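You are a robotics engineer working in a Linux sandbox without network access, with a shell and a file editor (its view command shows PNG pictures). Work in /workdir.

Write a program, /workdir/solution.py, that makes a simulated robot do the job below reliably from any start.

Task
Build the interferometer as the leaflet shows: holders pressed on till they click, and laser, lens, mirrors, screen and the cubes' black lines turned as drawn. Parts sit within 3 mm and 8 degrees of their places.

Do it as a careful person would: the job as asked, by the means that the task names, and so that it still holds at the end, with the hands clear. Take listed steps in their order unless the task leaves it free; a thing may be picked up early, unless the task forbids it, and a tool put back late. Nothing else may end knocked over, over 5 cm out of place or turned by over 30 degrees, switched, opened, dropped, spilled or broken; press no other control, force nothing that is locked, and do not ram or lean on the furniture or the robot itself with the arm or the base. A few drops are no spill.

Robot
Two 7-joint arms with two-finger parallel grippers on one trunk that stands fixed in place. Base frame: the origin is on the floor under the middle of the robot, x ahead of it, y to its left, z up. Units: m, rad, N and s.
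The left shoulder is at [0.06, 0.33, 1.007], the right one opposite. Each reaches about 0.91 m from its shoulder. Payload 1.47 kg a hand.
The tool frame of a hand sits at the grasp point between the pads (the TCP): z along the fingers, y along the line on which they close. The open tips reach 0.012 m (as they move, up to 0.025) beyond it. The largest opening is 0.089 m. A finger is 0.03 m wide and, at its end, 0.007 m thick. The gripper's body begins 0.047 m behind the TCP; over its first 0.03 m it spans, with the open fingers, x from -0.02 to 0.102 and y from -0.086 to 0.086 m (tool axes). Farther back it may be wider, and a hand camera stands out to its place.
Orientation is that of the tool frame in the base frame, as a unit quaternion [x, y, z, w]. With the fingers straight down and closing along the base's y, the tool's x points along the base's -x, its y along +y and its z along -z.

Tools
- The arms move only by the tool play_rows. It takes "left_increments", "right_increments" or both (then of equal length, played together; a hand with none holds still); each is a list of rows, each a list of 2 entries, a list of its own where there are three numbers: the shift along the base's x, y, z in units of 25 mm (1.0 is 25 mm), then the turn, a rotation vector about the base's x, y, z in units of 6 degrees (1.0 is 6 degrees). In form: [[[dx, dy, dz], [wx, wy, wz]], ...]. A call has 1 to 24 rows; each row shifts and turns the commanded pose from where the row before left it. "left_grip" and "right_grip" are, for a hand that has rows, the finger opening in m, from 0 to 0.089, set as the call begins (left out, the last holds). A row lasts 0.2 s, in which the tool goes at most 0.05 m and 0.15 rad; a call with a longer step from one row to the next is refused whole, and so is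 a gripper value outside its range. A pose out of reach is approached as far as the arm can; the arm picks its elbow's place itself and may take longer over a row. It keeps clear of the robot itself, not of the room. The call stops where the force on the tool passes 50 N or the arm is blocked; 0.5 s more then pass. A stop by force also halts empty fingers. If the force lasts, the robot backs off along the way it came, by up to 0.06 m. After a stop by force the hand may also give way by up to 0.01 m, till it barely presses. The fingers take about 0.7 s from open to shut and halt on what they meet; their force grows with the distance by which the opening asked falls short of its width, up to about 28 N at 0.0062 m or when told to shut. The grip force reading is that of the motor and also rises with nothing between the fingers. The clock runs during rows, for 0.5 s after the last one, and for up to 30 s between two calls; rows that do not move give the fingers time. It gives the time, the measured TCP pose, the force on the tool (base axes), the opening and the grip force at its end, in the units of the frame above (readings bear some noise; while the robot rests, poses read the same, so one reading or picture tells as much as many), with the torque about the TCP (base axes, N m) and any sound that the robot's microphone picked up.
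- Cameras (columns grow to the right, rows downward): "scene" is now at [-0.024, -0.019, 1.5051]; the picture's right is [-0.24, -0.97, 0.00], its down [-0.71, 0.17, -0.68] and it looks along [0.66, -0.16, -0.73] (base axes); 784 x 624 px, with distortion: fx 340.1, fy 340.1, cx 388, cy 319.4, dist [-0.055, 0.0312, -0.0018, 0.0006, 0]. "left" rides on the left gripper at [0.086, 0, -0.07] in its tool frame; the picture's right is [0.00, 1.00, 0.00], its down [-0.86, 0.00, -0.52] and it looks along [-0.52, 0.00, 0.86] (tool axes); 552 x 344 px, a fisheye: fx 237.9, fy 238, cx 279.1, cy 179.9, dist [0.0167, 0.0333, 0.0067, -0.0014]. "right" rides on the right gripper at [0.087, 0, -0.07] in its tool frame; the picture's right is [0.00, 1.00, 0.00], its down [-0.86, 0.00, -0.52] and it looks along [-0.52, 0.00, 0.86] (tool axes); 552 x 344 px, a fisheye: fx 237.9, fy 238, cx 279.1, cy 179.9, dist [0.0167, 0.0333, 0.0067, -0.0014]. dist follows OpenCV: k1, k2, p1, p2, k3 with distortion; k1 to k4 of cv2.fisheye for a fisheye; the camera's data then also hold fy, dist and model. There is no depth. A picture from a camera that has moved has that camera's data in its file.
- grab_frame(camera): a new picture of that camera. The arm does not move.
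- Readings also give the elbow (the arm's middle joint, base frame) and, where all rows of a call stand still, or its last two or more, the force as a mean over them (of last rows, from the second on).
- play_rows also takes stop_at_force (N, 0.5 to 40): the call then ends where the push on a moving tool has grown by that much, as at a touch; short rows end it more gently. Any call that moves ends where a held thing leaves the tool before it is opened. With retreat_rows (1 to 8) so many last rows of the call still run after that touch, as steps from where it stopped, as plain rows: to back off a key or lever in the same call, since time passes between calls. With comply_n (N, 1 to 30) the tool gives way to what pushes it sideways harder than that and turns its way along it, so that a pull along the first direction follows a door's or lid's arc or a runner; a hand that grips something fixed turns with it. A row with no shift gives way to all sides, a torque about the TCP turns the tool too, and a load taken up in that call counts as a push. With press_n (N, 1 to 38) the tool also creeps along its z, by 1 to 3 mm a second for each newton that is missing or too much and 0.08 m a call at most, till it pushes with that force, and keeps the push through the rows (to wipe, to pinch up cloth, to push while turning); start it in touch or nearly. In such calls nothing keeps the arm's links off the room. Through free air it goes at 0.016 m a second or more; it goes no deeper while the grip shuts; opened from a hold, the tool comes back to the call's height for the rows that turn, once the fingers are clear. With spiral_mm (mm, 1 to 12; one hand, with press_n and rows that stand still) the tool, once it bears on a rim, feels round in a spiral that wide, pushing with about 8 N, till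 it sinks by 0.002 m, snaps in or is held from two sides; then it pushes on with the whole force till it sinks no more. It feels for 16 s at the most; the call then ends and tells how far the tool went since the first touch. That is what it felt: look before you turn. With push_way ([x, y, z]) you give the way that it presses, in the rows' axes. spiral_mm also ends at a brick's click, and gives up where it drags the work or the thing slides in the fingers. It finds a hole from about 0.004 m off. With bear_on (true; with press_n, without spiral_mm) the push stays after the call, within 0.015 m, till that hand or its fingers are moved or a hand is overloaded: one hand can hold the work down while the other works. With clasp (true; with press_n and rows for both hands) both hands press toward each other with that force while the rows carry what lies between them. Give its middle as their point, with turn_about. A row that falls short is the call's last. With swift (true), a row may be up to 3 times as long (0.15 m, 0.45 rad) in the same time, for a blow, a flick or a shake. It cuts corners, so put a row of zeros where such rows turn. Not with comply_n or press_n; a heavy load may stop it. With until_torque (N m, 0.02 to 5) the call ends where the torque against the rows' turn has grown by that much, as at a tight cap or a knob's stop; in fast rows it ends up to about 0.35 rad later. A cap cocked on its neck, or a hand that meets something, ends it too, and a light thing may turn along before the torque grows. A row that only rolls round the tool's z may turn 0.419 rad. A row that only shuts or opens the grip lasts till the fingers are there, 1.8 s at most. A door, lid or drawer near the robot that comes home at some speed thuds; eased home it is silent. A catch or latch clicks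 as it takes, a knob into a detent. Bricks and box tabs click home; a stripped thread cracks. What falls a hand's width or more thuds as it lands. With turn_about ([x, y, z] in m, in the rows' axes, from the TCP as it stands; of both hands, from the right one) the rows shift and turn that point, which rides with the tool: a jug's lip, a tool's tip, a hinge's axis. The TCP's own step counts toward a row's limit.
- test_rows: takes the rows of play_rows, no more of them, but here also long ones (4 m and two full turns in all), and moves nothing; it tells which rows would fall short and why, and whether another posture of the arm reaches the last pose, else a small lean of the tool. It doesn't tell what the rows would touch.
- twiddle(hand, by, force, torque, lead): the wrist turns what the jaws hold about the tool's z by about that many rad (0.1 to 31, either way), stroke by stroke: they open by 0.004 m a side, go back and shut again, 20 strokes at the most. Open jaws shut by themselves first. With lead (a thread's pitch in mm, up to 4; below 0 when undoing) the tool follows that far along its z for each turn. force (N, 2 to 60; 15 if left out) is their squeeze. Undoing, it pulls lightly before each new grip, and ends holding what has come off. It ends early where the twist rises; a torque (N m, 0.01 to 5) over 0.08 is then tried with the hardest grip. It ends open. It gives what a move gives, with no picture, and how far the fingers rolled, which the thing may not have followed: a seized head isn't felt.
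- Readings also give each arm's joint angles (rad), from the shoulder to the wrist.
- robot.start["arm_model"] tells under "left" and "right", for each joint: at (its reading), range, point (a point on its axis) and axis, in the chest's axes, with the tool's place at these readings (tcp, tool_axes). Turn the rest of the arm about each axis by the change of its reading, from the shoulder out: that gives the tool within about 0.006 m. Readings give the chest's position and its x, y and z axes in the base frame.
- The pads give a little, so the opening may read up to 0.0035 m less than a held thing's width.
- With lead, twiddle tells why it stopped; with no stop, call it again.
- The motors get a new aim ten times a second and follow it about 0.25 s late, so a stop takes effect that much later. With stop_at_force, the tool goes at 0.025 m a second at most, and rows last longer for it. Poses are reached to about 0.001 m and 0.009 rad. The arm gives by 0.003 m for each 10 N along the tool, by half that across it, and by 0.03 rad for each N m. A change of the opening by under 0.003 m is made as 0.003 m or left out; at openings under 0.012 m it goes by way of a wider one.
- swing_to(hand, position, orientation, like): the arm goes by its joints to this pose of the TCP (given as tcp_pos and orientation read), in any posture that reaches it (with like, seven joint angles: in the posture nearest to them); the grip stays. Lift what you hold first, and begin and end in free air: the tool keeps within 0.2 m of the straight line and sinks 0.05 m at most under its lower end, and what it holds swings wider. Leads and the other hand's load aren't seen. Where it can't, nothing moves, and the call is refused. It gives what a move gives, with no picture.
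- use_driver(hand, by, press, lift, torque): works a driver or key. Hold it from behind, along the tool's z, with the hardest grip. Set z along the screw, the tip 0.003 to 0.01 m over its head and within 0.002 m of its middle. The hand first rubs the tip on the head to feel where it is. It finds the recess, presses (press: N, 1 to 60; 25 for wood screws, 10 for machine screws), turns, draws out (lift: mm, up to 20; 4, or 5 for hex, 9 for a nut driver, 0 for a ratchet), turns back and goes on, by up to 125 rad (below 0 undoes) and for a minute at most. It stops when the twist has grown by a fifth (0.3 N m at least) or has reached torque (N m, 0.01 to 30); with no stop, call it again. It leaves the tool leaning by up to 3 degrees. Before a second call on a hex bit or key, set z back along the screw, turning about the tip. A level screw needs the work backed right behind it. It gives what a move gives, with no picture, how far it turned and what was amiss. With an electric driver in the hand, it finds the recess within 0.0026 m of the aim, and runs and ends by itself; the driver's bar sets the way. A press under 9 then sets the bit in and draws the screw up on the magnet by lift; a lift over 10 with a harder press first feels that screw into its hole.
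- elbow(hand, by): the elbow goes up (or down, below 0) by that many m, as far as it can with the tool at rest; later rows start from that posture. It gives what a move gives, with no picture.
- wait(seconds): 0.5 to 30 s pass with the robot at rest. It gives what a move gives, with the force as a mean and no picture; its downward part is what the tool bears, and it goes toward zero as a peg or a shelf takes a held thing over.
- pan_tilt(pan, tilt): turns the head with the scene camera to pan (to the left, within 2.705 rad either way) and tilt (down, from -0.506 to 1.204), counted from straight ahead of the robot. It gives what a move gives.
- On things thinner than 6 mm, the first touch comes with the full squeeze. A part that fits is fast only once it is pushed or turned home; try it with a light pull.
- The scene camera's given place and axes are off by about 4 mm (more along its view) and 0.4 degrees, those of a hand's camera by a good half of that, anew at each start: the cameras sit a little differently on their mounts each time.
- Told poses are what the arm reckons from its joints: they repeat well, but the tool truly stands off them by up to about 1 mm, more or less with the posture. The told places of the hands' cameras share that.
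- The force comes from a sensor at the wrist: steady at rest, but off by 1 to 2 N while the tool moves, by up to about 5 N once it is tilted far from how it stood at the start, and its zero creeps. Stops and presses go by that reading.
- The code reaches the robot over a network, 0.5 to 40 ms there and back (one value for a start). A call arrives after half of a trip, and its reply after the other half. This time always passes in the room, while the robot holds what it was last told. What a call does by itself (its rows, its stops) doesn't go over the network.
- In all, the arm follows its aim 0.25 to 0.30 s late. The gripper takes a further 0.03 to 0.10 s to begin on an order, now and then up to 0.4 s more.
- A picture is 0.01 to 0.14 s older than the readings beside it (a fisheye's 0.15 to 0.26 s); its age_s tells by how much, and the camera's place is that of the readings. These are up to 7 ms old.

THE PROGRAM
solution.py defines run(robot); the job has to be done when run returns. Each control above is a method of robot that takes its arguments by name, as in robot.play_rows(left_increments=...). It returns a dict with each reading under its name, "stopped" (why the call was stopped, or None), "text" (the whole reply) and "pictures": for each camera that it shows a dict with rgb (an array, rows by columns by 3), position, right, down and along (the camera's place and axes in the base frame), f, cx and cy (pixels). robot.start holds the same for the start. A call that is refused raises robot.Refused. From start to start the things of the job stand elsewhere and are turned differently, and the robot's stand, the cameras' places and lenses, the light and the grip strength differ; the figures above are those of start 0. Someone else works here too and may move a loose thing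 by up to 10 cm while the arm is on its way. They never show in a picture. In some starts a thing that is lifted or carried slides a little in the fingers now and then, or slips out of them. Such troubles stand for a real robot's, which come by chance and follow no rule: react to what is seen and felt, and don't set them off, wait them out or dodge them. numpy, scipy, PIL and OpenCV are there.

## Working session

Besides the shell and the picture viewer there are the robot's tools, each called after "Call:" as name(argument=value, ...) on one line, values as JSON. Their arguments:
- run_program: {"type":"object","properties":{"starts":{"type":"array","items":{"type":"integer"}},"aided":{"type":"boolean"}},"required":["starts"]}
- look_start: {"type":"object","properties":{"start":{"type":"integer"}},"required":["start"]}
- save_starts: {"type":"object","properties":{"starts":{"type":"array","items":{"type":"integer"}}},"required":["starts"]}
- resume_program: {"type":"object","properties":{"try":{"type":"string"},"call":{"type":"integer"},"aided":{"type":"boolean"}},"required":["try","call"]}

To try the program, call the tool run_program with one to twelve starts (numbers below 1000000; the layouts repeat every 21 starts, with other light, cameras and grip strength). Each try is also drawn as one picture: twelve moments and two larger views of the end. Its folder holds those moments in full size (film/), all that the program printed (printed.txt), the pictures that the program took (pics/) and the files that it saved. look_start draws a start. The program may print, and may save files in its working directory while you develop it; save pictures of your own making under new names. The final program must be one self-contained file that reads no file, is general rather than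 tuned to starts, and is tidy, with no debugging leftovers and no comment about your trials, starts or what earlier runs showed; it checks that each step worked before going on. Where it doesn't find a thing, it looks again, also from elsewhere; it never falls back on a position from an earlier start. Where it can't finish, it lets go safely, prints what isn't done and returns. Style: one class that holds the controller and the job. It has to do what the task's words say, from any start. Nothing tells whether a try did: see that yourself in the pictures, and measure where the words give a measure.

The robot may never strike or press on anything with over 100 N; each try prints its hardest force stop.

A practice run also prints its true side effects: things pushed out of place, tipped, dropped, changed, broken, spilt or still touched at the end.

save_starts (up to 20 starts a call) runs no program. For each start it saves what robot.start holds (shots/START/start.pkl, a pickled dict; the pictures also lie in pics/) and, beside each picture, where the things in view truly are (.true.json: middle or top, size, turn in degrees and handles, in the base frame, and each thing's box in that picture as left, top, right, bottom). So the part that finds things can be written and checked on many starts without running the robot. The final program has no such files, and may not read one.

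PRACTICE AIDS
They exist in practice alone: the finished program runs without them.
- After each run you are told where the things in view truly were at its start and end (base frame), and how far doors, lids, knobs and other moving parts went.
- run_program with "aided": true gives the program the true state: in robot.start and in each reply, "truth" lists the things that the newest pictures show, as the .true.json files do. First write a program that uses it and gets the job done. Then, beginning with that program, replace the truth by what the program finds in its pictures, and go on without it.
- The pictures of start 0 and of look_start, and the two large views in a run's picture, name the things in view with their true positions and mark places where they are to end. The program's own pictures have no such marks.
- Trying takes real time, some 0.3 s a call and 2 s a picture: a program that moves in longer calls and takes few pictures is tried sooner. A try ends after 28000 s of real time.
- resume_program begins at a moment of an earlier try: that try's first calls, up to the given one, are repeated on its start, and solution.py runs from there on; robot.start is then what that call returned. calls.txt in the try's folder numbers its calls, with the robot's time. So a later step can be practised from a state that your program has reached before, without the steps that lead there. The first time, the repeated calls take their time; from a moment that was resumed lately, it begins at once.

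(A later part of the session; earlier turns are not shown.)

```bash
cd /workdir && sed -n 1,350p dev/p3.py
```

```text
# ---------------------------------------------------------------- the job

REST = [[0.0, 0.0, 0.0], [0.0, 0.0, 0.0]]
PLAY = 14 * MM  # how much wider than a part the fingers open
TRIES = 12
OVERVIEW = [(-0.25, 0.02), (-0.03, -0.15), (0.28, -0.08), (0.24, 0.1)]  # in the board's frame


class Builder:
    """Drives the robot and builds the interferometer. A step that fails raises RuntimeError."""

    def __init__(self, robot):
        self.robot = robot
        self.reading = robot.start
        self.shoulder = np.add(robot.start['arm_model']['right']['point'][1],
                               robot.start['chest position'])
        self.aim = self.hand()
        self.tare = np.zeros(3)
        self.mount_error = np.eye(4)
        self.level = BENCH_HEIGHT
        self.board = self.bench = self.leaflet = None
        self.parts, self.sockets, self.last_seen = [], [], []
        self.held = self.grip = self.width = None
        self.misses = 0

    # ------------------------------------------------------------ moving

    def hand(self, side='right'):
        turn = Rotation.from_quat(self.reading[side + '_orientation']).as_rotvec()
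        return pose_of(self.reading[side + '_tcp_pos'], turn)

    def force(self):
        return np.array(self.reading['right_force']) - self.tare

    def bearing(self, place):
        return np.arctan2(*(place - self.shoulder)[1::-1])

    def move(self, *goals, stride=0.04, opening=None, touch=None, rests=1):
        """Takes the hand through some poses. Tells whether it got there without a stop."""
        rows = []
        for goal in goals:
            ahead = self.bearing((self.aim[:3, 3] + goal[:3, 3]) / 2)
            rows += rows_between(self.aim, goal, stride, ahead) + [REST]
            self.aim = goal
        rows = rows[:-1] + [REST] * rests
        options = {'right_grip': float(min(opening, 0.089))} if opening and not self.held else {}
        if touch:
            options['stop_at_force'] = touch
        for first in range(0, len(rows), 24):
            self.reading = self.robot.play_rows(right_increments=rows[first:first + 24], **options)
            if self.reading['stopped']:
                self.aim = self.hand()
                return False
        return True

    def go(self, *goals, **how):
        """A move through free air, which has to arrive."""
        if not self.move(*goals, **how):
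            raise RuntimeError(self.reading['stopped'])
        error = inverse(self.aim) @ self.hand()
        self.aim = self.aim @ pose_of(error[:3, 3] / 2, turn_of(error) / 2)

    def go_exactly(self, goal, tolerance=0.8 * MM, **how):
        for _ in range(3):
            error = inverse(goal) @ self.hand()
            if norm(error[:3, 3]) > tolerance or norm(turn_of(error)) > tolerance / 0.1:
                self.go(goal, **how)

    def set_fingers(self, opening):
        self.reading = self.robot.play_rows(
            right_increments=[REST] * 3, right_grip=float(min(opening, 0.089)))

    def others(self, part=None):
        return [other for other in self.parts if other is not part and other is not self.held]

    def raised(self, hand, lowest):
        """A pose over the hand's at which something, now at the height `lowest`, clears all."""
        tops = [part.pose[2, 3] + part.kind.height * part.pose[2, 2] for part in self.others()]
        return shifted(hand, max(0, max(tops + [self.level + 0.085]) + 0.015 - lowest) * Z)

    def clear(self, hand):
        """A pose over the hand's at which the hand and what it holds are above all things."""
        points = put(hand, corners_of(hand_boxes(0.03)))
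        if self.held:
            points = np.vstack([points, put(hand @ self.grip, self.held.kind.edges[:, :3])])
        return self.raised(hand, points[:, 2].min())

    def travel(self, goal, **how):
        """Up, across and down to a pose. A hand that leans far straightens up for the way."""
        ends = [self.aim, goal]
        way = [self.clear(end) for end in ends]
        if max(end[2, 2] for end in ends) > -np.cos(47 * DEG):
            way[1:1] = [self.clear(hand_pose(end[:3, 3], heading_of(end))) for end in way]
        way = [pose for pose in way if not any(np.allclose(pose, end, atol=MM) for end in ends)]
        self.go(*way, goal, rests=3, **how)
        self.tare = np.array(self.reading['right_force'])

    def ease(self):
        """Takes the push off the hand, which stays where it is."""
        for _ in range(3):
            if norm(self.force()) > 3:
                self.move(self.hand(), stride=0.006)

    # ------------------------------------------------------------ looking

    def look(self):
        """A view from where the hand is. It also follows the board, where that shows."""
        picture = self.robot.grab_frame(camera='right')['pictures']['right']
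        view = make_view(picture, self.hand(), self.reading['right_width'], self.mount_error)
        top, view.board, yaws = self.level + BOARD_THICKNESS, None, np.arange(-180, 180, 2.5) * DEG
        if self.board is not None:
            view.board = fit_board(view, upright((*self.board[:2, 3], top), yaw_of(self.board)))
            yaws = yaws[np.abs(wrap(yaws - yaw_of(self.board))) < 45 * DEG]
        if view.board is None:
            view.board = fit_board(view, search_board(view, top, yaws), (9 * MM, 7 * MM, 5 * MM))
        if view.board is not None:
            self.set_board(view.board)
        return view

    def set_board(self, board):
        for part in self.parts:
            if part.step:
                part.pose = board @ inverse(self.board) @ part.pose
        self.board = board

    def look_at(self, place, distance=0.27, swing=0.0):
        """A view of a place from above, with the hand turned by `swing` from straight ahead."""
        hands = []
        for lean in np.arange(10, 46, 5) * DEG:
            hand = hand_pose(place, self.bearing(place) + swing, lean)
            hands.append(hand @ pose_of(-CAMERA - distance * unit(np.array([-0.3, 0, 0.95]))))
        costs = [min(strain(self.shoulder, hand), 99) + 0.05 * i for i, hand in enumerate(hands)]
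        self.travel(self.clear(hands[np.argmin(costs)]), opening=0.089)
        return self.look()

    def look_around(self, place, distance):
        """Views of a place from three sides, beginning with the one that the hand is nearest to."""
        side = np.sign(wrap(heading_of(self.aim) - self.bearing(place))) or 1
        return [self.look_at(place, distance, side * swing * DEG) for swing in (80, 0, -80)]

    def on_board(self, x, y, z=0.0):
        return put(self.board, np.array([x, y, z]))

    def find_board(self):
        """Finds the board from high above. Gives the view that shows it."""
        for y in (-0.27, -0.1, -0.42):
            self.travel(self.clear(hand_pose((0.66, y, 1.05), 0, 20 * DEG)), opening=0.089)
            view = self.look()
            if view.board is not None:
                return view
        raise RuntimeError('the board was not found')

    def calibrate(self):
        """Measures how the camera sits on the hand, by the board's dots and a touch of its top."""
        views = [self.find_board()]
        board = upright(self.board[:3, 3], yaw_of(self.board))
        for swing in (-100, 100, 0):
            hand = hand_pose(put(board, np.array([0, -0.05, 0.16])),
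                             yaw_of(board) + (90 + swing) * DEG)
            self.go(hand, rests=3)
            views.append(self.look())
        if any(view.board is None or norm((view.board - board)[:3, 3]) > 0.015 for view in views):
            raise RuntimeError('the views of the board disagree')
        seen = fit_mount(views, board)[1][2, 3]
        top = shifted(hand, (seen + tip_length(0.02) - hand[2, 3]) * Z)
        self.go(shifted(top, 0.012 * Z), opening=0.02)
        missed = self.move(shifted(top, -0.012 * Z), stride=0.004, touch=3)
        felt = self.hand()[2, 3] - tip_length(0.02)
        self.go(shifted(hand, -0.04 * Z), opening=0.089, rests=3)
        if missed or self.look().board is None or norm((self.board - board)[:3, 3]) > 0.015:
            raise RuntimeError('its top was not felt where it was seen')
        self.mount_error, self.board = fit_mount(views, board, felt)
        self.level = self.board[2, 3] - BOARD_THICKNESS
        for view in views:
            view.pose = view.told @ self.mount_error
        return views

    def is_on_board(self, points, margin=0.0):
        return (np.abs(put(inverse(self.board), points)[..., :2]) < BOARD_SIZE / 2 + margin).all(-1)

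    def is_on_bench(self, place, margin=0.008):
        return cv2.pointPolygonTest(self.bench, tuple(map(float, place[:2])), True) > margin

    def floor_under(self, points):
        return self.level + BOARD_THICKNESS * self.is_on_board(points)

    def loose(self, model):
        return [part for part in self.parts if part.kind is model and not part.step]

    def missing(self, model):
        return (sum(step.kind is model for step in STEPS)
                - sum(part.kind is model for part in self.parts))

    def search(self, model, views):
        """Adds what the views show of a kind's missing parts, standing beside the board."""
        mirrors = np.array([part.pose[:2, 3] for part in self.loose(MIRROR)])

        def allowed(place):
            if model is SCREEN and len(mirrors) and norm(mirrors - place[:2]).min() > 0.13:
                return False
            return self.is_on_bench(place) and not self.is_on_board(place)

        floor = self.level + (RACK_FLOOR if model in RACKED else 0)
        self.parts += search_parts(model, views, floor, self.parts, allowed)[:self.missing(model)]

    def survey(self, views):
        """Looks over the table around the board, from more than one side while parts are missing."""
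        for swing in (0, 70 * DEG, -70 * DEG):
            views = views + [self.look_at(self.on_board(*spot), swing=swing) for spot in OVERVIEW]
            if self.bench is None:
                self.bench = bench_outline(views, self.level)
                self.leaflet = leaflet_points(views, self.board, self.level)
            for model in KINDS:
                if self.missing(model):
                    self.search(model, views)
            if not any(self.missing(model) for model in KINDS):
                break
        self.sockets = [Record(kind=p.kind, pose=settled(p)) for p in self.parts if p.kind in RACKED]

    def lose(self, part):
        self.parts = [other for other in self.parts if other is not part]
        self.last_seen.insert(0, np.array([*middle_of(part)[:2], self.level]))

    def free_sockets(self, model):
        """The poses in the racks that would take a kind of part and are empty."""
        return [socket.pose for socket in self.sockets
                if (socket.kind is model or (socket.kind in POSTS and model in POSTS))
                and not any(norm((p.pose - socket.pose)[:3, 3]) < 0.01 for p in self.others())]

    def match_anyhow(self, step, views, place, radius):
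        """The score and pose of the best match for a step's part, resting anyhow near a place."""
        model, uncovered = step.kind, [without(view, self.parts) for view in views]
        guesses = [self.drawn(step)] + self.free_sockets(model)
        for level in (self.level, self.level + BOARD_THICKNESS):
            peaks = [peak for peak in colour_peaks(uncovered, model.colour, level + 0.01)
                     if norm((peak - place)[:2]) < radius and self.is_on_bench(peak, 0)
                     and self.floor_under(peak) == level]
            guesses += [shifted(rest, np.array([*(peak - put(rest, model.middle))[:2], level]))
                        for peak in peaks[:20] for rest in model.rests[model in POSTS:]]
        return max([locate(model, guess, views, self.parts, 0.012, 180) for guess in guesses
                    if norm((put(guess, model.middle) - place)[:2]) < radius] + [(0, None)],
                   key=lambda match: match[0])

    def find(self, step):
        """Looks for a part that has gone: around where it was last seen, then everywhere."""
        best = Record(kind=step.kind, score=LIKE, pose=None, step=None)
        for place in self.last_seen[:1] + [self.on_board(*s) for s in [(0, 0)] + OVERVIEW]:
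            score, pose = self.match_anyhow(step, self.look_around(place, 0.27), place, 0.17)
            if score > 0.6 * LIKE:
                place = put(pose, step.kind.middle)
                views = self.look_around(place, 0.18)
                score, pose = self.match_anyhow(step, views, place, 0.03)
            if score > 0.6 * LIKE:
                leaning = locate_leaning(step.kind, pose, views, self.parts)
                score, pose = leaning if leaning[0] > score + 0.07 else (score, pose)
            if score > best.score:
                best.score, best.pose = score, pose
            if best.score > 1.5 * LIKE:
                break
        if best.pose is not None:
            self.parts.append(best)

    # ------------------------------------------------------------ planning

    def stack(self, stud):
        """What has been built on a stud, from the holder up."""
        return sorted((part for part in self.parts if part.step and part.step.stud == stud),
                      key=lambda part: part.pose[2, 3])

    def undone(self):
        return [step for step in STEPS if not any(part.step is step for part in self.parts)]

    def drawn(self, step, spin=0.0):
        """The pose that the leaflet gives to a step's part, turned on by `spin`."""
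        height = sum(below.kind.seat for below in STEPS[:STEPS.index(step)]
                     if below.stud == step.stud)
        place = self.on_board(*np.multiply(STUDS[step.stud], MM)) + height * Z
        return upright(place, yaw_of(self.board) + step.turn + spin)

    def obstacles(self, part):
        """Points on all that the hand must keep clear of while it handles a part."""
        rim = np.linspace(-1, 1, 61)[:, None, None] * np.array([X, X, Y, Y]) + [Y, -Y, X, -X]
        edge = put(self.board, rim.reshape(-1, 3) * [*BOARD_SIZE / 2, 0]) - 4 * MM * Z
        racks = [put(socket.pose, lattice((-0.01, 0, 0.01)) + 0.7 * socket.kind.sink * Z)
                 for socket in self.sockets]
        return np.vstack([self.leaflet, edge, *racks, points_of(self.others(part))])

    def effort(self, pose, hand, width, points):
        """How hard it is to hold a part at a pose, with the hand as given in the part's frame."""
        hand = pose @ hand
        effort = max(strain(self.shoulder, h) for h in (hand, self.raised(hand, pose[2, 3])))
        if effort == np.inf:
            return effort
        corners = corners_of(hand_boxes(width + PLAY))
        heights = put(hand, corners)[:, 2] - self.floor_under(put(hand, corners))
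        if (heights < np.where(corners[:, 2] < -0.03, 5 * MM, -MM)).any():
            return np.inf
        own = norm((points - pose[:3, 3])[:, :2]) < 0.033
        own &= (points[:, 2] < pose[2, 3] + 0.026) & is_standing(pose)
        if clearance(hand, width, points[own]) < 0.8 * MM:
            return np.inf
        gap = clearance(hand, width + PLAY, points[~own])
        return np.inf if gap < 2 * MM else effort + (max(0, 12 * MM - gap) / (4 * MM)) ** 2

    def best_spin(self, step, hand, width, points):
        """Of the turns that look as drawn, the one that is easiest to reach, after its effort."""
        return min((self.effort(self.drawn(step, spin), hand, width, points), spin)
                   for spin in np.linspace(0, 2 * np.pi, step.kind.ways or 12, endpoint=False))

    def plan_fit(self, step, start, points):
        """The best way to take a standing part so that it can be put in its place, or None."""
        best = Record(cost=np.inf)
        for lean in np.arange(0, 46, 2.5) * DEG:
            for heading, width in step.kind.grips:
                hand, cost = grasp(step.kind, heading, width, lean), lean / (8 * DEG)
                if cost < best.cost:
                    cost += self.effort(start, hand, width, points)
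                if cost < best.cost:
                    cost += self.best_spin(step, hand, width, points)[0]
                if cost < best.cost:
                    best = Record(cost=cost, hand=hand, width=width, stopover=None)
        return best if best.cost < np.inf else None

    def resting_places(self, step, points):
        """For each way that a step's part can rest, the poses in which it may be set down."""
        spots = lattice(np.arange(0.45, 0.9, 0.02), np.arange(-0.8, 0.2, 0.02)) + self.level * Z
        spots = spots[[self.is_on_bench(spot, 0.06) for spot in spots]]
        spots = spots[~self.is_on_board(spots, 0.04)]
        room = KDTree(points[:, :2]).query(spots[:, :2])[0]
        merit = np.minimum(room, 0.1) - 0.15 * np.abs(norm((spots - self.shoulder)[:, :2]) - 0.58)
        spots = spread_out(spots[np.argsort(-merit)][np.sort(-merit) < -0.025], 0.06)[:6]
        for rest in step.kind.rests:
            places = [shifted(rest, spot) for spot in spots]
            if step.kind in POSTS and is_standing(rest):
                places = [self.drawn(step)] + self.free_sockets(step.kind)[:3]
            yield [pose for place in places for pose in spun(step.kind, place, range(0, 360, 30))]

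    def holds(self, model, start, goal, points):
        """Ways to take a part so that it can also rest as at a goal, the easiest first."""
        rests, holds = [], []
        for pose in (start, goal):
            middle = put(pose, model.middle)
            rests.append((pose, min(17 * MM, middle[2] - self.floor_under(middle) - 0.3 * MM)))
        for heading, width in model.grips:
            for lean in np.arange(-180, 180, 5) * DEG:
                rises = np.array([pose[2] @ hand_pose(Z, heading, lean) for pose in (start, goal)])
                if rises[:, 2].max() < -0.3 and np.abs(rises[:, 1]).max() < 0.45:
                    hand, margin = pinch(model, heading, width, lean, rests)
```

```bash
cd /workdir && sed -n 350,700p dev/p3.py; cat dev/tail.py; cat dev/rp.py; cat dev/ed.py; cat dev/brief.py
```

```text
                    hand, margin = pinch(model, heading, width, lean, rests)
                    if margin > 0:
                        cost = 4 * MM / margin + 6 * ((1 + rises[:, 2]) + np.abs(rises[:, 1])).sum()
                        cost += self.effort(start, hand, width, points)
                        holds.append(Record(cost=cost, hand=hand, width=width))
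        return sorted((hold for hold in holds if hold.cost < np.inf), key=lambda hold: hold.cost)

    def stopovers(self, holds, goals, points):
        """Poses to set a part down in, each with its best hold, the easiest first."""
        plans = []
        for goal in goals:
            plans.append(Record(cost=np.inf))
            for hold in holds:
                if hold.cost < plans[-1].cost:
                    cost = hold.cost + self.effort(goal, hold.hand, hold.width, points)
                    if cost < plans[-1].cost:
                        plans[-1] = Record(cost=cost, hand=hold.hand, width=hold.width, stopover=goal)
        return sorted((plan for plan in plans if plan.cost < np.inf), key=lambda plan: plan.cost)

    def plan_from(self, step, start, points, stops):
        """The first move of a way to get a part to its place with so many stopovers, or None."""
        if not stops:
            return self.plan_fit(step, start, points) if is_standing(start) else None
        for goals in list(self.resting_places(step, points))[:1 if stops == 1 else None]:
            holds = self.holds(step.kind, start, goals[0], points)[:8] if goals else []
            for plan in self.stopovers(holds, goals, points)[:8]:
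                if self.plan_from(step, plan.stopover, points, stops - 1):
                    return plan
        return None

    def plan(self, part, step):
        """How to take a part: straight to its place, or first to where it can be taken better."""
        points = self.obstacles(part)
        plans = (self.plan_from(step, settled(part), points, stops) for stops in range(4))
        return next(filter(None, plans), None)

    def choose(self, step):
        """The part for a step and its plan: one on the board, else the farthest that goes straight."""
        def rank(choice):
            place, plan = middle_of(choice[0]), choice[1]
            return (not self.is_on_board(place), plan.stopover is not None,
                    -norm((place - self.shoulder)[:2]))

        if self.missing(step.kind):
            self.find(step)
        choices = [(part, self.plan(part, step)) for part in self.loose(step.kind)]
        choices = [(part, plan) for part, plan in choices if plan]
        if not choices:
            raise RuntimeError('none was found that can be taken')
        return min(choices, key=rank)

    # ------------------------------------------------------------ handling

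    def above(self, part, hand):
        """The pose over a grasp in which the fingers just clear the part."""
        tips = put(hand, corners_of(finger_boxes(self.width)))[:, 2].min()
        return shifted(hand, (points_of([part])[:, 2].max() + 0.018 - tips) * Z)

    def approach(self, step):
        """Brings the open hand over a part for a step and measures it. Gives it and its plan."""
        for _ in range(4):
            part, plan = self.choose(step)
            model, start, board, self.width = step.kind, settled(part), self.board, plan.width
            self.travel(self.above(part, start @ plan.hand), opening=self.width + PLAY)
            view, guesses, spread = self.look(), [start], RESTING
            if model is MIRROR and is_standing(start):
                guesses = spun(model, start, (0, 180))
            if model is MOUNT and is_standing(start):
                spread = (6, 6, 0.5, 2, 0.5, 8)
            score, pose = max((locate(model, guess, [view], self.others(part), 0.008, 10, spread)
                               for guess in guesses), key=lambda match: match[0])
            if score < LIKE:
                self.lose(part)
                raise RuntimeError('it is not where it was')
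            part.pose = pose
            if model is HOLDER and is_standing(start):
                part.pose = upright(pose[:3, 3], yaw_of(start))
            if is_near(start, settled(part)) and is_near(board, self.board):
                return part, plan
        raise RuntimeError('it keeps moving')

    def is_gripping(self):
        return abs(self.reading['right_width'] - self.width) < 2.5 * MM

    def take(self, part, hand):
        """Grips a part that lies under the open hand."""
        hand = settled(part) @ hand
        if not self.move(self.above(part, hand), hand, stride=0.005, touch=6):
            raise RuntimeError('the fingers met something')
        self.go_exactly(hand, 1.2 * MM)
        grip = inverse(self.hand()) @ part.pose
        self.set_fingers(self.width - 0.01)
        if not self.is_gripping():
            self.set_fingers(self.width + PLAY)
            raise RuntimeError('the grip is not as wide as the part')
        self.held, self.misses = part, 0
        self.grip = shifted(grip, -put(grip, part.kind.middle)[1] * Y)

    def measure_grip(self, view, doubt=0.1):
        """Measures how the held part sits between the fingers, where it may have slid down."""
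        model, expected, across = self.held.kind, view.hand @ self.grip, view.hand[:3, 1]
        ahead = unit(np.cross(across, Z))
        axes, pivot = np.c_[ahead, across, np.cross(ahead, across)], put(expected, model.contact)
        views = [aimed(view, [], pivot)]
        poses = [shifted(turned(expected, pivot, angle * DEG * across), -5 * MM * Z)
                 for angle in range(-9, 10, 3)]
        slid = best_match(model, poses, views, 0.011, axes.T[2:])[1]
        slid = fit_part(model, slid, views, (1, 0.3, 2, 0.3, 2, 1), axes)
        kept = fit_part(model, expected, views, (0.7, 0.3, 0.7, 0.3, 0.7, 1), axes)
        kept_score, slid_score = (likeness(model, pose, views)[0] for pose in (kept, slid))
        if max(kept_score, slid_score) > LIKE:
            self.grip = inverse(view.hand) @ (slid if slid_score > kept_score + doubt else kept)

    def hand_for(self, pose, height=0.0):
        """The hand's pose that has the held part at some height over a pose."""
        return shifted(pose, height * Z) @ inverse(self.grip)

    def hover(self, pose):
        """Brings the held part over a pose and measures it there. Gives the view."""
        self.travel(self.hand_for(pose, self.held.kind.sink + 0.022), stride=0.03)
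        if not self.is_gripping():
            raise RuntimeError('it has slipped out')
        view = self.look()
        self.measure_grip(view)
        self.held.pose = view.hand @ self.grip
        return view

    def seat(self, step, spin):
        """The pose in which a step's part goes onto what stands on its stud."""
        goal, below = self.drawn(step, spin), self.stack(step.stud)
        if len(below) < 2:
            return goal
        post = below[-1]
        place = put(post.pose, post.kind.seat * Z)
        return upright((*place[:2], goal[2, 3]), yaw_of(goal) + self.askew(post))

    def askew(self, part):
        """How far a part is turned from the way that its step has it."""
        return wrap(yaw_of(part.pose) - yaw_of(self.drawn(part.step)), 2 * np.pi / part.kind.ways)

    def sees_seat(self, step, view):
        """Whether a view shows what is to bear the held part. It notes a post that has turned."""
        below = self.stack(step.stud)
        if not below:
            return view.board is not None
        base = below[-1]
        things = self.others(base) + [self.held]
        score, pose = locate(base.kind, base.pose, [view], things, 0.002, 30, SEATED)
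        if score > 1.5 * LIKE and base.kind.ways and not is_near(base.pose, pose, 3 * DEG):
            base.pose = pose
        return view.board is not None or score > 1.5 * LIKE

    def carry(self, step):
        """Brings the held part over its place and measures both. Gives the turn to put it in with."""
        for attempt in range(4):
            effort, spin = self.best_spin(step, inverse(self.grip), self.width,
                                          self.obstacles(self.held))
            if effort == np.inf:
                raise RuntimeError('it cannot be put in as it is held')
            seat = self.seat(step, spin)
            if not self.sees_seat(step, self.hover(seat)) and not attempt:
                self.find_board()
            elif is_near(seat, self.seat(step, spin)):
                return spin
        raise RuntimeError('it keeps moving')

    def lower(self, pose):
        """Lowers the held part till it rests at a pose."""
        def short():
            return self.hand()[2, 3] - self.hand_for(pose)[2, 3]

        slack = max(0.6 * self.held.kind.sink, 3 * MM)
        self.go_exactly(self.hand_for(pose, self.held.kind.sink + 0.004), stride=0.01)
        for touch in (6, 9, 12):
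            before = short()
            self.move(self.hand_for(pose, -4 * MM), stride=0.005, touch=touch)
            if not self.is_gripping():
                raise RuntimeError('it has slipped out')
            if short() < 2 * MM or short() > before - MM:
                break
        if short() > slack:
            self.measure_grip(self.look(), doubt=0)
        if not -3 * MM < short() < slack and not (self.reading['stopped'] and short() < 0):
            raise RuntimeError('it does not go home')

    def press(self, pose):
        """Presses the held holder onto the stud at a pose, till it clicks.

        The arm gives under load and would push outward, so each step leans toward the shoulder
        and follows the sideways force.
        """
        self.go_exactly(self.hand_for(pose, HOLDER.sink + 0.004), stride=0.01)
        home = self.hand_for(pose)
        down = -Z - 0.3 * unit((home[:3, 3] - self.shoulder) * [1, 1, 0])
        self.move(shifted(home, -2 * MM * Z), stride=0.005, touch=4)
        arrived = True
        while 'snap' not in self.reading['text']:
            force, short = self.force(), self.hand()[2, 3] - home[2, 3]
            if not arrived or force[2] > 43 or short < -0.018 or not self.is_gripping():
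                raise RuntimeError('it does not click')
            push = (7 * MM if force[2] < 25 else 4 * MM) * down + 0.15 * MM * force * [1, 1, 0]
            arrived = self.move(shifted(self.aim, push), stride=0.004)

    def release(self, pose):
        """Moves the resting part to the middle and turn of a pose, lets go of it and draws back."""
        part, hand = self.held, self.hand_for(pose)
        if part.kind is HOLDER:
            self.ease()
        else:
            self.move(shifted(hand, (self.hand() - hand)[2, 3] * Z), stride=0.006)
        self.set_fingers(self.width + PLAY)
        self.held, part.pose = None, pose
        self.go(self.above(part, self.aim), stride=0.012, rests=3)

    def set_down(self, pose):
        """Sets the held part down, to take it anew."""
        board = self.board
        self.hover(pose)
        if not is_near(board, self.board):
            raise RuntimeError('the board has moved')
        self.lower(pose)
        self.release(pose)

    def put_away(self, step):
        """Sets the held part down wherever that is easiest, standing if it can be."""
        points = self.obstacles(self.held)
        hold = Record(cost=0, hand=inverse(self.grip), width=self.width)
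        for goals in self.resting_places(step, points):
            plans = self.stopovers([hold], goals, points)
            if plans:
                return self.set_down(plans[self.misses % 3 * len(plans) // 6].stopover)
        raise RuntimeError('there is no place to set it down')

    def sits_as_drawn(self, part, step, views):
        """Measures a part that should be in its place."""
        spin = wrap(yaw_of(part.pose) - yaw_of(self.drawn(step)))
        period = 2 * np.pi / step.kind.ways
        goal = self.drawn(step, spin - wrap(spin, period))
        score, pose = locate(step.kind, goal, views, self.others(part), 0.004, 20, SEATED)
        if score > LIKE:
            part.pose = pose
        return score > LIKE and is_near(goal, pose, 4.5 * DEG)

    def check(self, part, step, views):
        """Books a part if it sits as drawn, by the views or else by a closer look from all sides."""
        good = (self.sits_as_drawn(part, step, views) or self.sits_as_drawn(
            part, step, self.look_around(put(part.pose, part.kind.middle), 0.17)))
        part.step = step if good else None
        return good

    def build(self, step):
        """Does an entry of the leaflet, or moves its part on toward that."""
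        if not self.held:
            part, plan = self.approach(step)
            self.take(part, plan.hand)
            if plan.stopover is not None:
                return self.set_down(plan.stopover)
        elif self.misses > 1:
            return self.put_away(step)
        part, spin = self.held, self.carry(step)
        (self.press if step.kind is HOLDER else self.lower)(self.seat(step, spin))
        self.release(self.drawn(step, spin))
        if step.kind is HOLDER:
            part.step = step
        elif not self.check(part, step, [self.look()]):
            raise RuntimeError('it does not sit as drawn')

    def inspect(self):
        """Looks at the top part on each stud. Those that don't sit as drawn are to be done again."""
        views = [self.look_at(self.on_board(x, y, 0.06), 0.19)
                 for x, y in ((-0.07, -0.075), (0.075, -0.06), (0.1, 0.04))]
        for stud in STUDS:
            part = self.stack(stud)[-1]
            nearest = sorted(views, key=lambda view: norm((view.pose - part.pose)[:3, 3]))
            self.check(part, part.step, nearest[:2])

    def recover(self):
        """Gets the hand clear after a mishap."""
        self.ease()
        self.misses += 1
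        if self.held and not self.is_gripping():
            self.held.pose = self.hand() @ self.grip
            self.lose(self.held)
            self.held = None
        self.move(self.clear(self.aim), stride=0.012)

    def attempt(self, what, action, *arguments):
        """Does something. Where that goes wrong, it says so, recovers and gives None."""
        try:
            return action(*arguments)
        except (RuntimeError, self.robot.Refused) as trouble:
            print(f'{what}: {trouble}')
            self.recover()
            return None

    def get_ready(self):
        """Parks the left hand, and brings the right one over the table with its elbow up."""
        parked = hand_pose((0.36, 0.42, 1.1), np.pi)
        self.robot.play_rows(left_increments=rows_between(self.hand('left'), parked, 0.04, np.pi))
        hand = hand_pose((0.66, -0.27, 1.05), 0, 20 * DEG)
        self.reading = self.robot.swing_to(
            hand='right', position=hand[:3, 3].tolist(), like=[0, 0, 0, 1.6, 0, 1.3, 0],
            orientation=Rotation.from_matrix(hand[:3, :3]).as_quat().tolist())
        self.aim = self.hand()

    def assemble(self):
        """Works through the leaflet in its order, till all is done or one entry keeps failing."""
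        tries = [0] * len(STEPS)
        while self.undone():
            step = self.undone()[0]
            tries[STEPS.index(step)] += 1
            if max(tries) > TRIES:
                break
            self.attempt(name_of(step), self.build, step)
            if not self.undone():
                self.attempt('the last look', self.inspect)
        for _ in range(3):
            if self.held:
                self.attempt('letting go', self.put_away, step)

    def run(self):
        self.get_ready()
        views = next(filter(None, (self.attempt('the board', self.calibrate)
                                   for _ in range(TRIES))), None)
        if views:
            self.survey(views)
            self.assemble()
        self.move(shifted(self.clear(self.aim), 0.05 * Z))
        for step in self.undone():
            print('not done:', name_of(step))


def name_of(step):
    return f'the {step.kind.name} for the {step.stud}'


def run(robot):
    Builder(robot).run()


# ---- development tail
import pickle, time, os, traceback, copy
LOG = open('log.txt', 'w')
LOOKS = []
def log(*a):
    LOG.write(' '.join(str(x) for x in a) + '\n'); LOG.flush()
def fmt(p): return '(%.1f %.1f %.1f | %.1f %.1f %.1f)' % (*p[:3, 3] / MM, *turn_of(p) / DEG)
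def fl(v, n=1): return '[' + ' '.join('%.*f' % (n, x) for x in v) + ']'
def snapshot(b):
    d = {k: copy.deepcopy(v) for k, v in vars(b).items() if k not in ('robot', 'reading', 'parts', 'held', 'leaflet', 'sockets')}
    d['parts'] = [dict(vars(p), kind=p.kind.name, held=p is b.held, step=None if p.step is None else STEPS.index(p.step)) for p in b.parts]
    d['sockets'] = [(s.kind.name, s.pose) for s in b.sockets]
    return d
class Spy:
    def __init__(s, robot): s.r = robot; s.start = robot.start; s.Refused = robot.Refused; s.n = 0; s.truth = None
    def __getattr__(s, name):
        def call(**kw):
            r = getattr(s.r, name)(**kw); s.n += 1; b = s.b
            if name == 'grab_frame':
                LOOKS.append(dict(snapshot(b), call=s.n, hand=b.hand(), opening=b.reading['right_width'], truth=r.get('truth'), step=STEP[0], phase=STEP[1]))
                s.truth = r.get('truth')
                log('  #%d look %d' % (s.n, len(LOOKS) - 1))
            elif 'right_tcp_pos' in r:
                extra = [l for l in r['text'].split('\n') if not l.startswith(('left', 'right', 'chest', 'head', 'time', 'truth', 'stops so'))]
                e = np.array(r['right_tcp_pos']) - b.aim[:3, 3]
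                log('  #%d t%.0f' % (s.n, r['time_s']), len(kw.get('right_increments', [])), fl(np.array(r['right_tcp_pos']) / MM), 'e', fl(e / MM), 'F', fl(r['right_force']), 'M', fl(r['right_torque'], 2), 'w%.1f' % (r['right_width'] / MM), 'T' if 'stop_at_force' in kw else '', ' '.join(extra).replace('(right hand): the force on the tool changed by as much as was asked', 'TOUCH').split('; the commanded')[0][:200], 'SNAP' if 'snap' in r['text'] else '', 'THUD' if 'thud' in r['text'] else '')
            return r
        return call
STEP = ['', '']
_likeness = likeness
def likeness(model, pose, views, shifts=None):
    if shifts is not None: return _likeness(model, pose, views, shifts)
    r = _likeness(model, pose, views)
    if GRIP: log('    like', '%.2f' % r[0])
    return r
GRIP = []
_locate = locate
def locate(model, pose, views, *a, **k):
    s, p = _locate(model, pose, views, *a, **k)
    if STEP[1] not in ('survey', 'find'): log('    locate', model.name, '%.2f' % s, fmt(inverse(pose) @ p))
    return s, p
def traced(name):
    f = getattr(Builder, name)
    def g(self, *a, **k):
        if name == 'build': STEP[0] = a[0].kind.name + '@' + a[0].stud; log('==', STEP[0])
        elif name == 'inspect': STEP[0] = 'inspect'; log('== inspect')
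        elif name not in ('measure_grip', 'set_board', 'match_anyhow'): log('-', name); STEP[1] = name
        grip, board = self.grip, self.board
        if name == 'measure_grip': GRIP.append(1)
        try: r = f(self, *a, **k)
        except RuntimeError as e:
            if name in ('build', 'calibrate', 'inspect', 'put_away'): log('!!', STEP, e)
            raise
        GRIP.clear()
        if name == 'measure_grip': log('    grip change', fl(turn_of(self.grip @ inverse(grip)) / DEG), 'contact', fl((put(self.grip, self.held.kind.contact) - put(grip, self.held.kind.contact)) / MM))
        if name == 'set_board' and board is not None: log('    board', fmt(inverse(board) @ self.board))
        if name == 'approach': log('    plan lean %.0f width %.1f cost %.1f' % (np.degrees(np.arccos(-(settled(r[0]) @ r[1].hand)[2, 2])), self.width / MM, r[1].cost), '' if r[1].stopover is None else 'STOPOVER %s up %s' % (fl(r[1].stopover[:3, 3] / MM, 0), fl(r[1].stopover[2, :3], 2)))
        if name == 'calibrate': log('    mount', fmt(self.mount_error), 'board', fmt(self.board))
        if name == 'survey': log('    parts', *['%s:%.2f' % (p.kind.name[:7], p.score) for p in self.parts])
        if name == 'match_anyhow': log('    anyhow %.2f' % r[0], '' if r[1] is None else 'at %s up %s' % (fl(put(r[1], a[0].kind.middle) / MM, 0), fl(r[1][2, :3], 2)))
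        if name == 'find':
            STEP[1] = 'approach'; p = self.parts[-1]
            log('    found', 'NOTHING' if self.missing(a[0].kind) else '%.2f at %s up %s' % (p.score, fl(put(p.pose, p.kind.middle) / MM, 0), fl(p.pose[2, :3], 2)))
        return r
    setattr(Builder, name, g)
for _n in 'build approach take carry lower press release check measure_grip set_board calibrate survey recover find match_anyhow set_down put_away inspect'.split():
    traced(_n)
def run(robot):
    spy = Spy(robot); b = spy.b = Builder(spy); t = time.time()
    try: harness(b) if 'harness' in globals() else b.run()
    except Exception: log(traceback.format_exc()); print(traceback.format_exc()[-200:])
    pickle.dump(dict(looks=LOOKS, leaflet=b.leaflet), open('looks.pkl', 'wb'))
    print('real %.0f s, cpu %.0f s, calls %d' % (time.time() - t, time.process_time(), spy.n))
import sys,glob,json,time,pickle; sys.path[:0]=['/workdir','/workdir/dev']
from core import *
from base import loadpic
K={k.name:k for k in KINDS}
_c={}
def looks(run):
    if run not in _c: _c[run]=pickle.load(open(f'/workdir/runs/{run}/looks.pkl','rb'))
    return _c[run]['looks']
def load(run,n):
    L=looks(run)[n]; f=sorted(glob.glob(f'/workdir/runs/{run}/pics/*right.png'),key=lambda f:int(f.split('/')[-1].split('_')[0]))[1:][n]
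    b=Builder.__new__(Builder); b.__dict__.update({k:v for k,v in L.items() if k not in('hand','parts')}); b.leaflet=_c[run]['leaflet']
    b.sockets=[Record(kind=K[k],pose=p) for k,p in L.get('sockets',[])]; b.parts=[Record(**dict(p,kind=K[p['kind']],step=None if p.get('step') is None else STEPS[p['step']])) for p in L['parts']]; b.held=next((p for p in b.parts if p.held),None)
    pic=loadpic(f); v=make_view(pic,L['hand'],L['opening'],L['mount_error']); v.rgb=pic['rgb']; v.file=f
    return b,v,L
def crop(v,centre,half=.04,n=400,draw=(),gamma=.6):
    a=centre-v.pose[:3,3]; a=unit(a); r=unit(v.pose[:3,0]-a*(a@v.pose[:3,0])); d=np.cross(a,r)
    g=np.linspace(-half,half,n); P=centre+g[None,:,None]*r+g[:,None,None]*d
    uv=project(v,P).astype(np.float32); im=cv2.remap(v.rgb,uv,None,cv2.INTER_CUBIC); im=(255*(im/255.)**gamma).astype(np.uint8)[:,:,::-1].copy()
    for (model,pose,col) in draw:
        e=showing(model,pose,aimed(v,[],centre))[0]; Q=put(pose,e[:,:3])-v.pose[:3,3]; Q=Q*(norm(centre-v.pose[:3,3])/(Q@a))[:,None]
        for x,y in zip(Q@r,Q@d): cv2.circle(im,(int((x+half)/(2*half)*(n-1)*8),int((y+half)/(2*half)*(n-1)*8)),8,col,-1,cv2.LINE_AA,3)
    return im
def grid(ims,cols,out='/workdir/v/a.png'):
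    ims=list(ims)
    while len(ims)%cols: ims.append(ims[0]*0)
    cv2.imwrite(out,np.vstack([np.hstack(ims[i:i+cols]) for i in range(0,len(ims),cols)]))
def label(im,t): cv2.putText(im,t,(4,14),0,.45,(0,255,255),1); return im
def fmt(p): return '(%.1f %.1f %.1f | %.1f %.1f %.1f)' % (*p[:3, 3] / MM, *turn_of(p) / DEG)
def edit(f,*pairs):
    f='/workdir/dev/'+f; s=open(f).read()
    for a,b in pairs:
        assert s.count(a)==1,(a,s.count(a)); s=s.replace(a,b)
    open(f,'w').write(s)
import sys,re
def brief(run,only=False):
    L=open(f'/workdir/runs/{run}/log.txt').read().split('\n'); out=[]; ph=''; cur=''; fz=[]
    def flush():
        nonlocal cur,fz
        if fz: cur+=' P[%s]'%' '.join(fz); fz=[]
    for l in L:
        if l.startswith('=='): flush(); out.append(cur); a=l[3:].replace(' ','').split('@'); cur=a[0][:7]+'@'+a[-1][:6]
        elif l.startswith('- '): flush(); ph=l[2:]; cur+=' '+ph.upper() if ph in('survey','put_away','set_down') else ''
        elif l.startswith('!!'): flush(); cur+=' !!'+l.split(']')[-1][:60]
        elif l.startswith('DROP'): cur+=' '+l
        elif 'locate' in l:
            m=re.search(r'(\d\.\d\d) \((\S+) (\S+) (\S+) \| (\S+) (\S+) (\S+)\)',l); v=[float(x) for x in m.groups()[1:]]
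            big=max(map(abs,v[:3]))>1.5 or (abs(v[5])>2.5 and 'holder' not in l)
            cur+=' %s%s'%({'approach':'A','check':'C','carry':'S'}.get(ph,ph[:2]),m[1][1:])+('(%s,%s,%s|%s)'%(m[2],m[3],m[4],m[7]) if big else '')
        elif 'plan lean' in l: cur+=' L%s'%l.split()[2]+(' '+l[l.index('STOP'):] if 'STOP' in l else '')
        elif ' anyhow ' in l: cur+=' any'+l.split()[1][1:]
        elif ' found ' in l: cur+=' '+l.strip()
        elif ' like ' in l: cur+=' '+l.split()[1][1:]
        elif 'grip change' in l:
            a=re.findall(r'\[(.*?)\]',l); c=a[1].split(); r=a[0].split()[1]
            if max(abs(float(x)) for x in c+[r])>1.4: cur+=' G(%s,%s|%s)'%(c[0],c[2],r)
        elif 'board (' in l and 'mount' not in l:
            v=[float(x) for x in re.findall(r'-?\d+\.\d',l)]
            if max(map(abs,v[:2]))>4.5: cur+=' BOARD(%.0f,%.0f,%.0f)'%(v[0],v[1],v[5])
        elif ph in('press','lower') and ' F [' in l:
            z=re.search(r'\[\S+ \S+ (\S+)\] e',l)[1]; f=re.search(r'F \[\S+ \S+ (\S+)\]',l)[1]
            if len(fz)==0: z0=float(z); fz.append('')
            else: fz.append('%.1f:%.0f%s'%(z0-float(z),float(f),'S' if 'SNAP' in l else 'B' if 'blocked' in l else 'T' if 'TOUCH' in l else ''))
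            if fz[0]=='' and len(fz)>1: fz.pop(0)
        elif 'Error' in l: cur+=' '+l
    flush(); out.append(cur)
    t=[l for l in L if re.match(r'  #\d+ t',l)][-1].split()[:2]
    if only: out=[o for o in out if re.search(r'!!|BOARD|G\(|STOP|found|DROP|inspect|Error',o)]
    return out+[' '.join(t)]
if __name__=='__main__':
    for r in sys.argv[1:]:
        if r!='-s': print('####',r); print('\n'.join(brief(r,'-s' in sys.argv)))
```

```bash
cd /workdir && ls runs/ && ls runs/012_start26 && python3 dev/brief.py 012_start26 012_start35
```

```text
002_start0
003_start19
004_start19
005_start5
006_start5
007_start21
007_start22
007_start23
007_start24
007_start25
007_start26
007_start27
007_start28
007_start29
007_start30
007_start31
007_start32
008_start0
009_start26
010_start21
010_start26
010_start30
011_start21
011_start26
012_start26
012_start33
012_start34
012_start35
calls.txt
film.png
log.txt
looks.pkl
printed.txt
solution.py
#### 012_start26
 BOARD(-5,-0,-0) SURVEY
holder@screen A.70 L8 .61 .63 P[-0.8:-1 -0.8:-0 4.5:0T 4.6:8 6.5:14 7.8:20 13.0:21S]
holder@second A.66 L0 .61 .63 P[4.8:-0T 5.6:8 7.4:15 13.9:15S]
holder@farmir A.68 L0 .63 .64 P[5.5:0T 5.5:10 7.8:15 11.0:20 14.4:24S]
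holder@nearmi A.67 L0 .66 .67 P[4.8:0T 6.4:9 8.0:17 14.2:16S]
holder@firstc A.63 L0 .67 .66 P[4.0:0T 5.0:9 6.7:16 10.0:22 13.4:26S]
holder@lens A.67 L0 .65 .65 P[4.6:-0T 5.3:9 6.7:16 10.3:20 13.4:0S]
holder@laser A.67 L0 .65 .67 P[-0.9:-0 4.2:-0T 5.0:8 5.1:19 7.8:24 12.4:24S]
lenspos@lens A.69 L2 .53 .52 S.72 P[6.5:-0T 34.1:8] C.61
lasercr@laser A.80 L15 .76 .76 S.68 P[34.8:0T] C.80
screenc@screen A.81 L0 .60 .61 S.70 .55 .56 G(-0.2,0.2|8.7) P[7.6:-1T 7.2:-0T] !! it does not go home
screenc@screen !! it cannot be put in as it is held
screenc@screen PUT_AWAY SET_DOWN .60 .68 .67 .67 P[6.1:0T 6.0:0T] !! it does not go home !! it does not go home
screenc@screen PUT_AWAY SET_DOWN .49 .67 G(0.2,-0.2|-9.3) P[15.7:-0T 35.4:5]
screenc@screen A.79 L0 .25 .60 G(0.0,6.7|-0.0) S.68 P[35.8:0T] C.69
cubetab@second A.84 L20 .77 .77 S.64 P[35.4:0T] C.78
cubetab@firstc A.85 L0 .58 .58 S.72 P[0.1:-0 35.1:0T] C.80
kinemat@farmir A.65 L0 .61 .63 S.70 P[36.6:0T] C.66
kinemat@nearmi A.63 L0 !! stopped in row 6 (right hand): the held thing left the tool
kinemat@nearmi any.48 any.49 found 0.49 at [675 -40 761] up [0.96 0.00 0.29] !! none was found that can be taken
kinemat@nearmi !! none was found that can be taken
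kinemat@nearmi !! none was found that can be taken
kinemat@nearmi !! none was found that can be taken
kinemat@nearmi !! none was found that can be taken
kinemat@nearmi !! none was found that can be taken
kinemat@nearmi !! none was found that can be taken
kinemat@nearmi !! none was found that can be taken
kinemat@nearmi !! none was found that can be taken
kinemat@nearmi !! none was found that can be taken
kinemat@nearmi !! none was found that can be taken
#265 t525
#### 012_start35
 SURVEY
holder@screen A.71 L13 .61 .63 P[6.6:0T 6.8:7 10.0:10 13.8:13S]
holder@second A.66 L0 .62 .65 P[5.0:-0T 5.3:8 6.6:14 7.4:21 13.5:20S]
holder@farmir A.67 L0 .62 .65 P[6.2:0T 6.4:8 9.7:13 13.8:15S]
holder@nearmi A.64 L0 .62 .63 P[4.9:-0T 5.1:8 6.9:15 10.7:19 13.7:24S]
holder@firstc A.69 L0 .62 .64 P[5.4:0T 5.7:10 7.7:15 9.9:20 14.1:23S]
holder@lens A.66 L0 .66 .65 P[0.5:-1 5.7:-0T 6.5:7 8.1:15 13.4:16S]
holder@laser A.68 L0 .66 .66 P[0.0:-0 6.1:-1T 6.2:7 8.5:13 12.8:16S]
lenspos@lens A.64 L15 .56 .56 S.70 P[33.9:0T] C.58
lasercr@laser A.80 L28 .78 .78 S.72 P[0.0:-1 0.8:-0 36.4:0T] C.78
screenc@screen A.77 L15 .63 .63 S.65 .63 .68 G(-0.1,0.1|-2.2) P[8.3:-0T 8.2:-0T] !! it does not go home
screenc@screen .60 .61 S.65 P[37.1:3] C.69
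cubetab@second A.82 L32 .73 .83 S.00(-3.5,0.5,-0.0|0.0) P[8.2:-0T 35.8:3] C.76
cubetab@firstc A.81 L0 .49 .55 S.70 P[35.3:0T] C.80
kinemat@farmir A.52 L13 .58 .60 S.64 .57 .57 P[8.4:0T 8.9:-0T] !! it does not go home
kinemat@farmir .61 .60 S.65 .63 .64 P[8.0:0T 8.5:-0T] !! it does not go home
kinemat@farmir PUT_AWAY SET_DOWN .51 .51 P[35.6:0T]
kinemat@farmir A.59 L5 .61 .62 G(-1.5,0.4|-1.1) S.64 P[-1.3:-1 0.0:-1 8.4:-1T 35.7:3] C.60(-0.1,0.6,-1.6|0.7)
kinemat@nearmi A.71(-0.6,1.8,-0.4|0.6) L0 .59 .59 S.65 .62 .62 P[7.0:-0T 7.4:-1T] !! it does not go home
kinemat@nearmi .59 .59 S.65 P[7.4:-1T 35.1:5] C.63(-0.0,1.7,-0.8|-0.1)
beamspl@second A.74 L0 .71 .71 S.76 P[8.9:0T] C.75
beamspl@firstc A.81 L2 .66 .65 S.76 P[9.5:0T] C.72
laser@laser A.78 L0 .32 .32 S.79 P[10.4:5] C.74
screen@screen A.63 L13 .68 .64 S.66 P[0.1:-0 0.9:-0 14.9:4] C.71(0.3,4.0,0.7|1.4) C.62(-0.0,3.8,-1.1|0.1)
mirrors@farmir A.67 A.24(-0.0,-6.2,-0.1|-1.0) L0 .47 .64 G(-1.0,6.3|-0.2) S.67 P[0.0:-0 0.4:-1 17.0:-1] !! it does not go home
mirrors@farmir !! it cannot be put in as it is held
mirrors@farmir PUT_AWAY SET_DOWN .47 .78 G(-0.4,-5.8|-2.8) P[13.6:5]
mirrors@farmir A.80(0.5,2.5,-0.3|-0.2) A.25(-0.4,-2.5,-0.3|-0.3) L0 !! it cannot be put in as it is held
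mirrors@farmir !! it cannot be put in as it is held
mirrors@farmir PUT_AWAY SET_DOWN .55 .67 G(-1.0,-0.1|-3.7) P[12.9:-0T]
mirrors@farmir A.68 A.38(5.1,1.2,0.0|1.7) L2 !! it cannot be put in as it is held
mirrors@farmir !! it cannot be put in as it is held
mirrors@farmir PUT_AWAY SET_DOWN .22 .23 P[12.4:0T]
mirrors@farmir A.26(-0.5,-0.1,-0.1|10.8) A.37(0.3,1.4,-0.2|15.6) A.24(0.4,-6.6,0.1|11.0) A.76(0.9,2.4,-0.2|-16.0) A.30(-0.4,-2.0,-0.2|14.1) A.39(0.4,2.0,-0.2|12.4) A.24(-0.7,-1.6,-0.3|-12.6) A.76(0.7,1.6,-0.3|-12.4) !! it keeps moving
mirrors@farmir A.29(-0.5,-1.5,-0.2|15.4) A.38(0.5,1.6,-0.2|13.0) A.25(-0.9,-1.4,-0.2|-13.7) A.77(0.9,1.3,-0.3|-13.5) A.30(-0.8,-1.2,-0.1|14.9) A.49(0.9,2.1,-0.2|-12.9) A.25(1.0,-8.7,-0.1|12.5) A.76(0.6,1.4,-0.2|14.2) !! it keeps moving
mirrors@farmir A.29(-0.5,-0.1,-0.0|14.3) A.37(0.4,-2.0,0.0|-0.0) A.23(0.5,-4.1,-0.0|7.3) A.85(0.5,-2.6,-0.2|-0.9) A.29(-0.5,0.4,0.1|15.5) A.39(0.5,-0.3,-0.0|14.5) A.24(0.6,-6.0,0.0|10.0) A.78(0.5,0.2,-0.2|-15.0) !! it keeps moving
#407 t785
```

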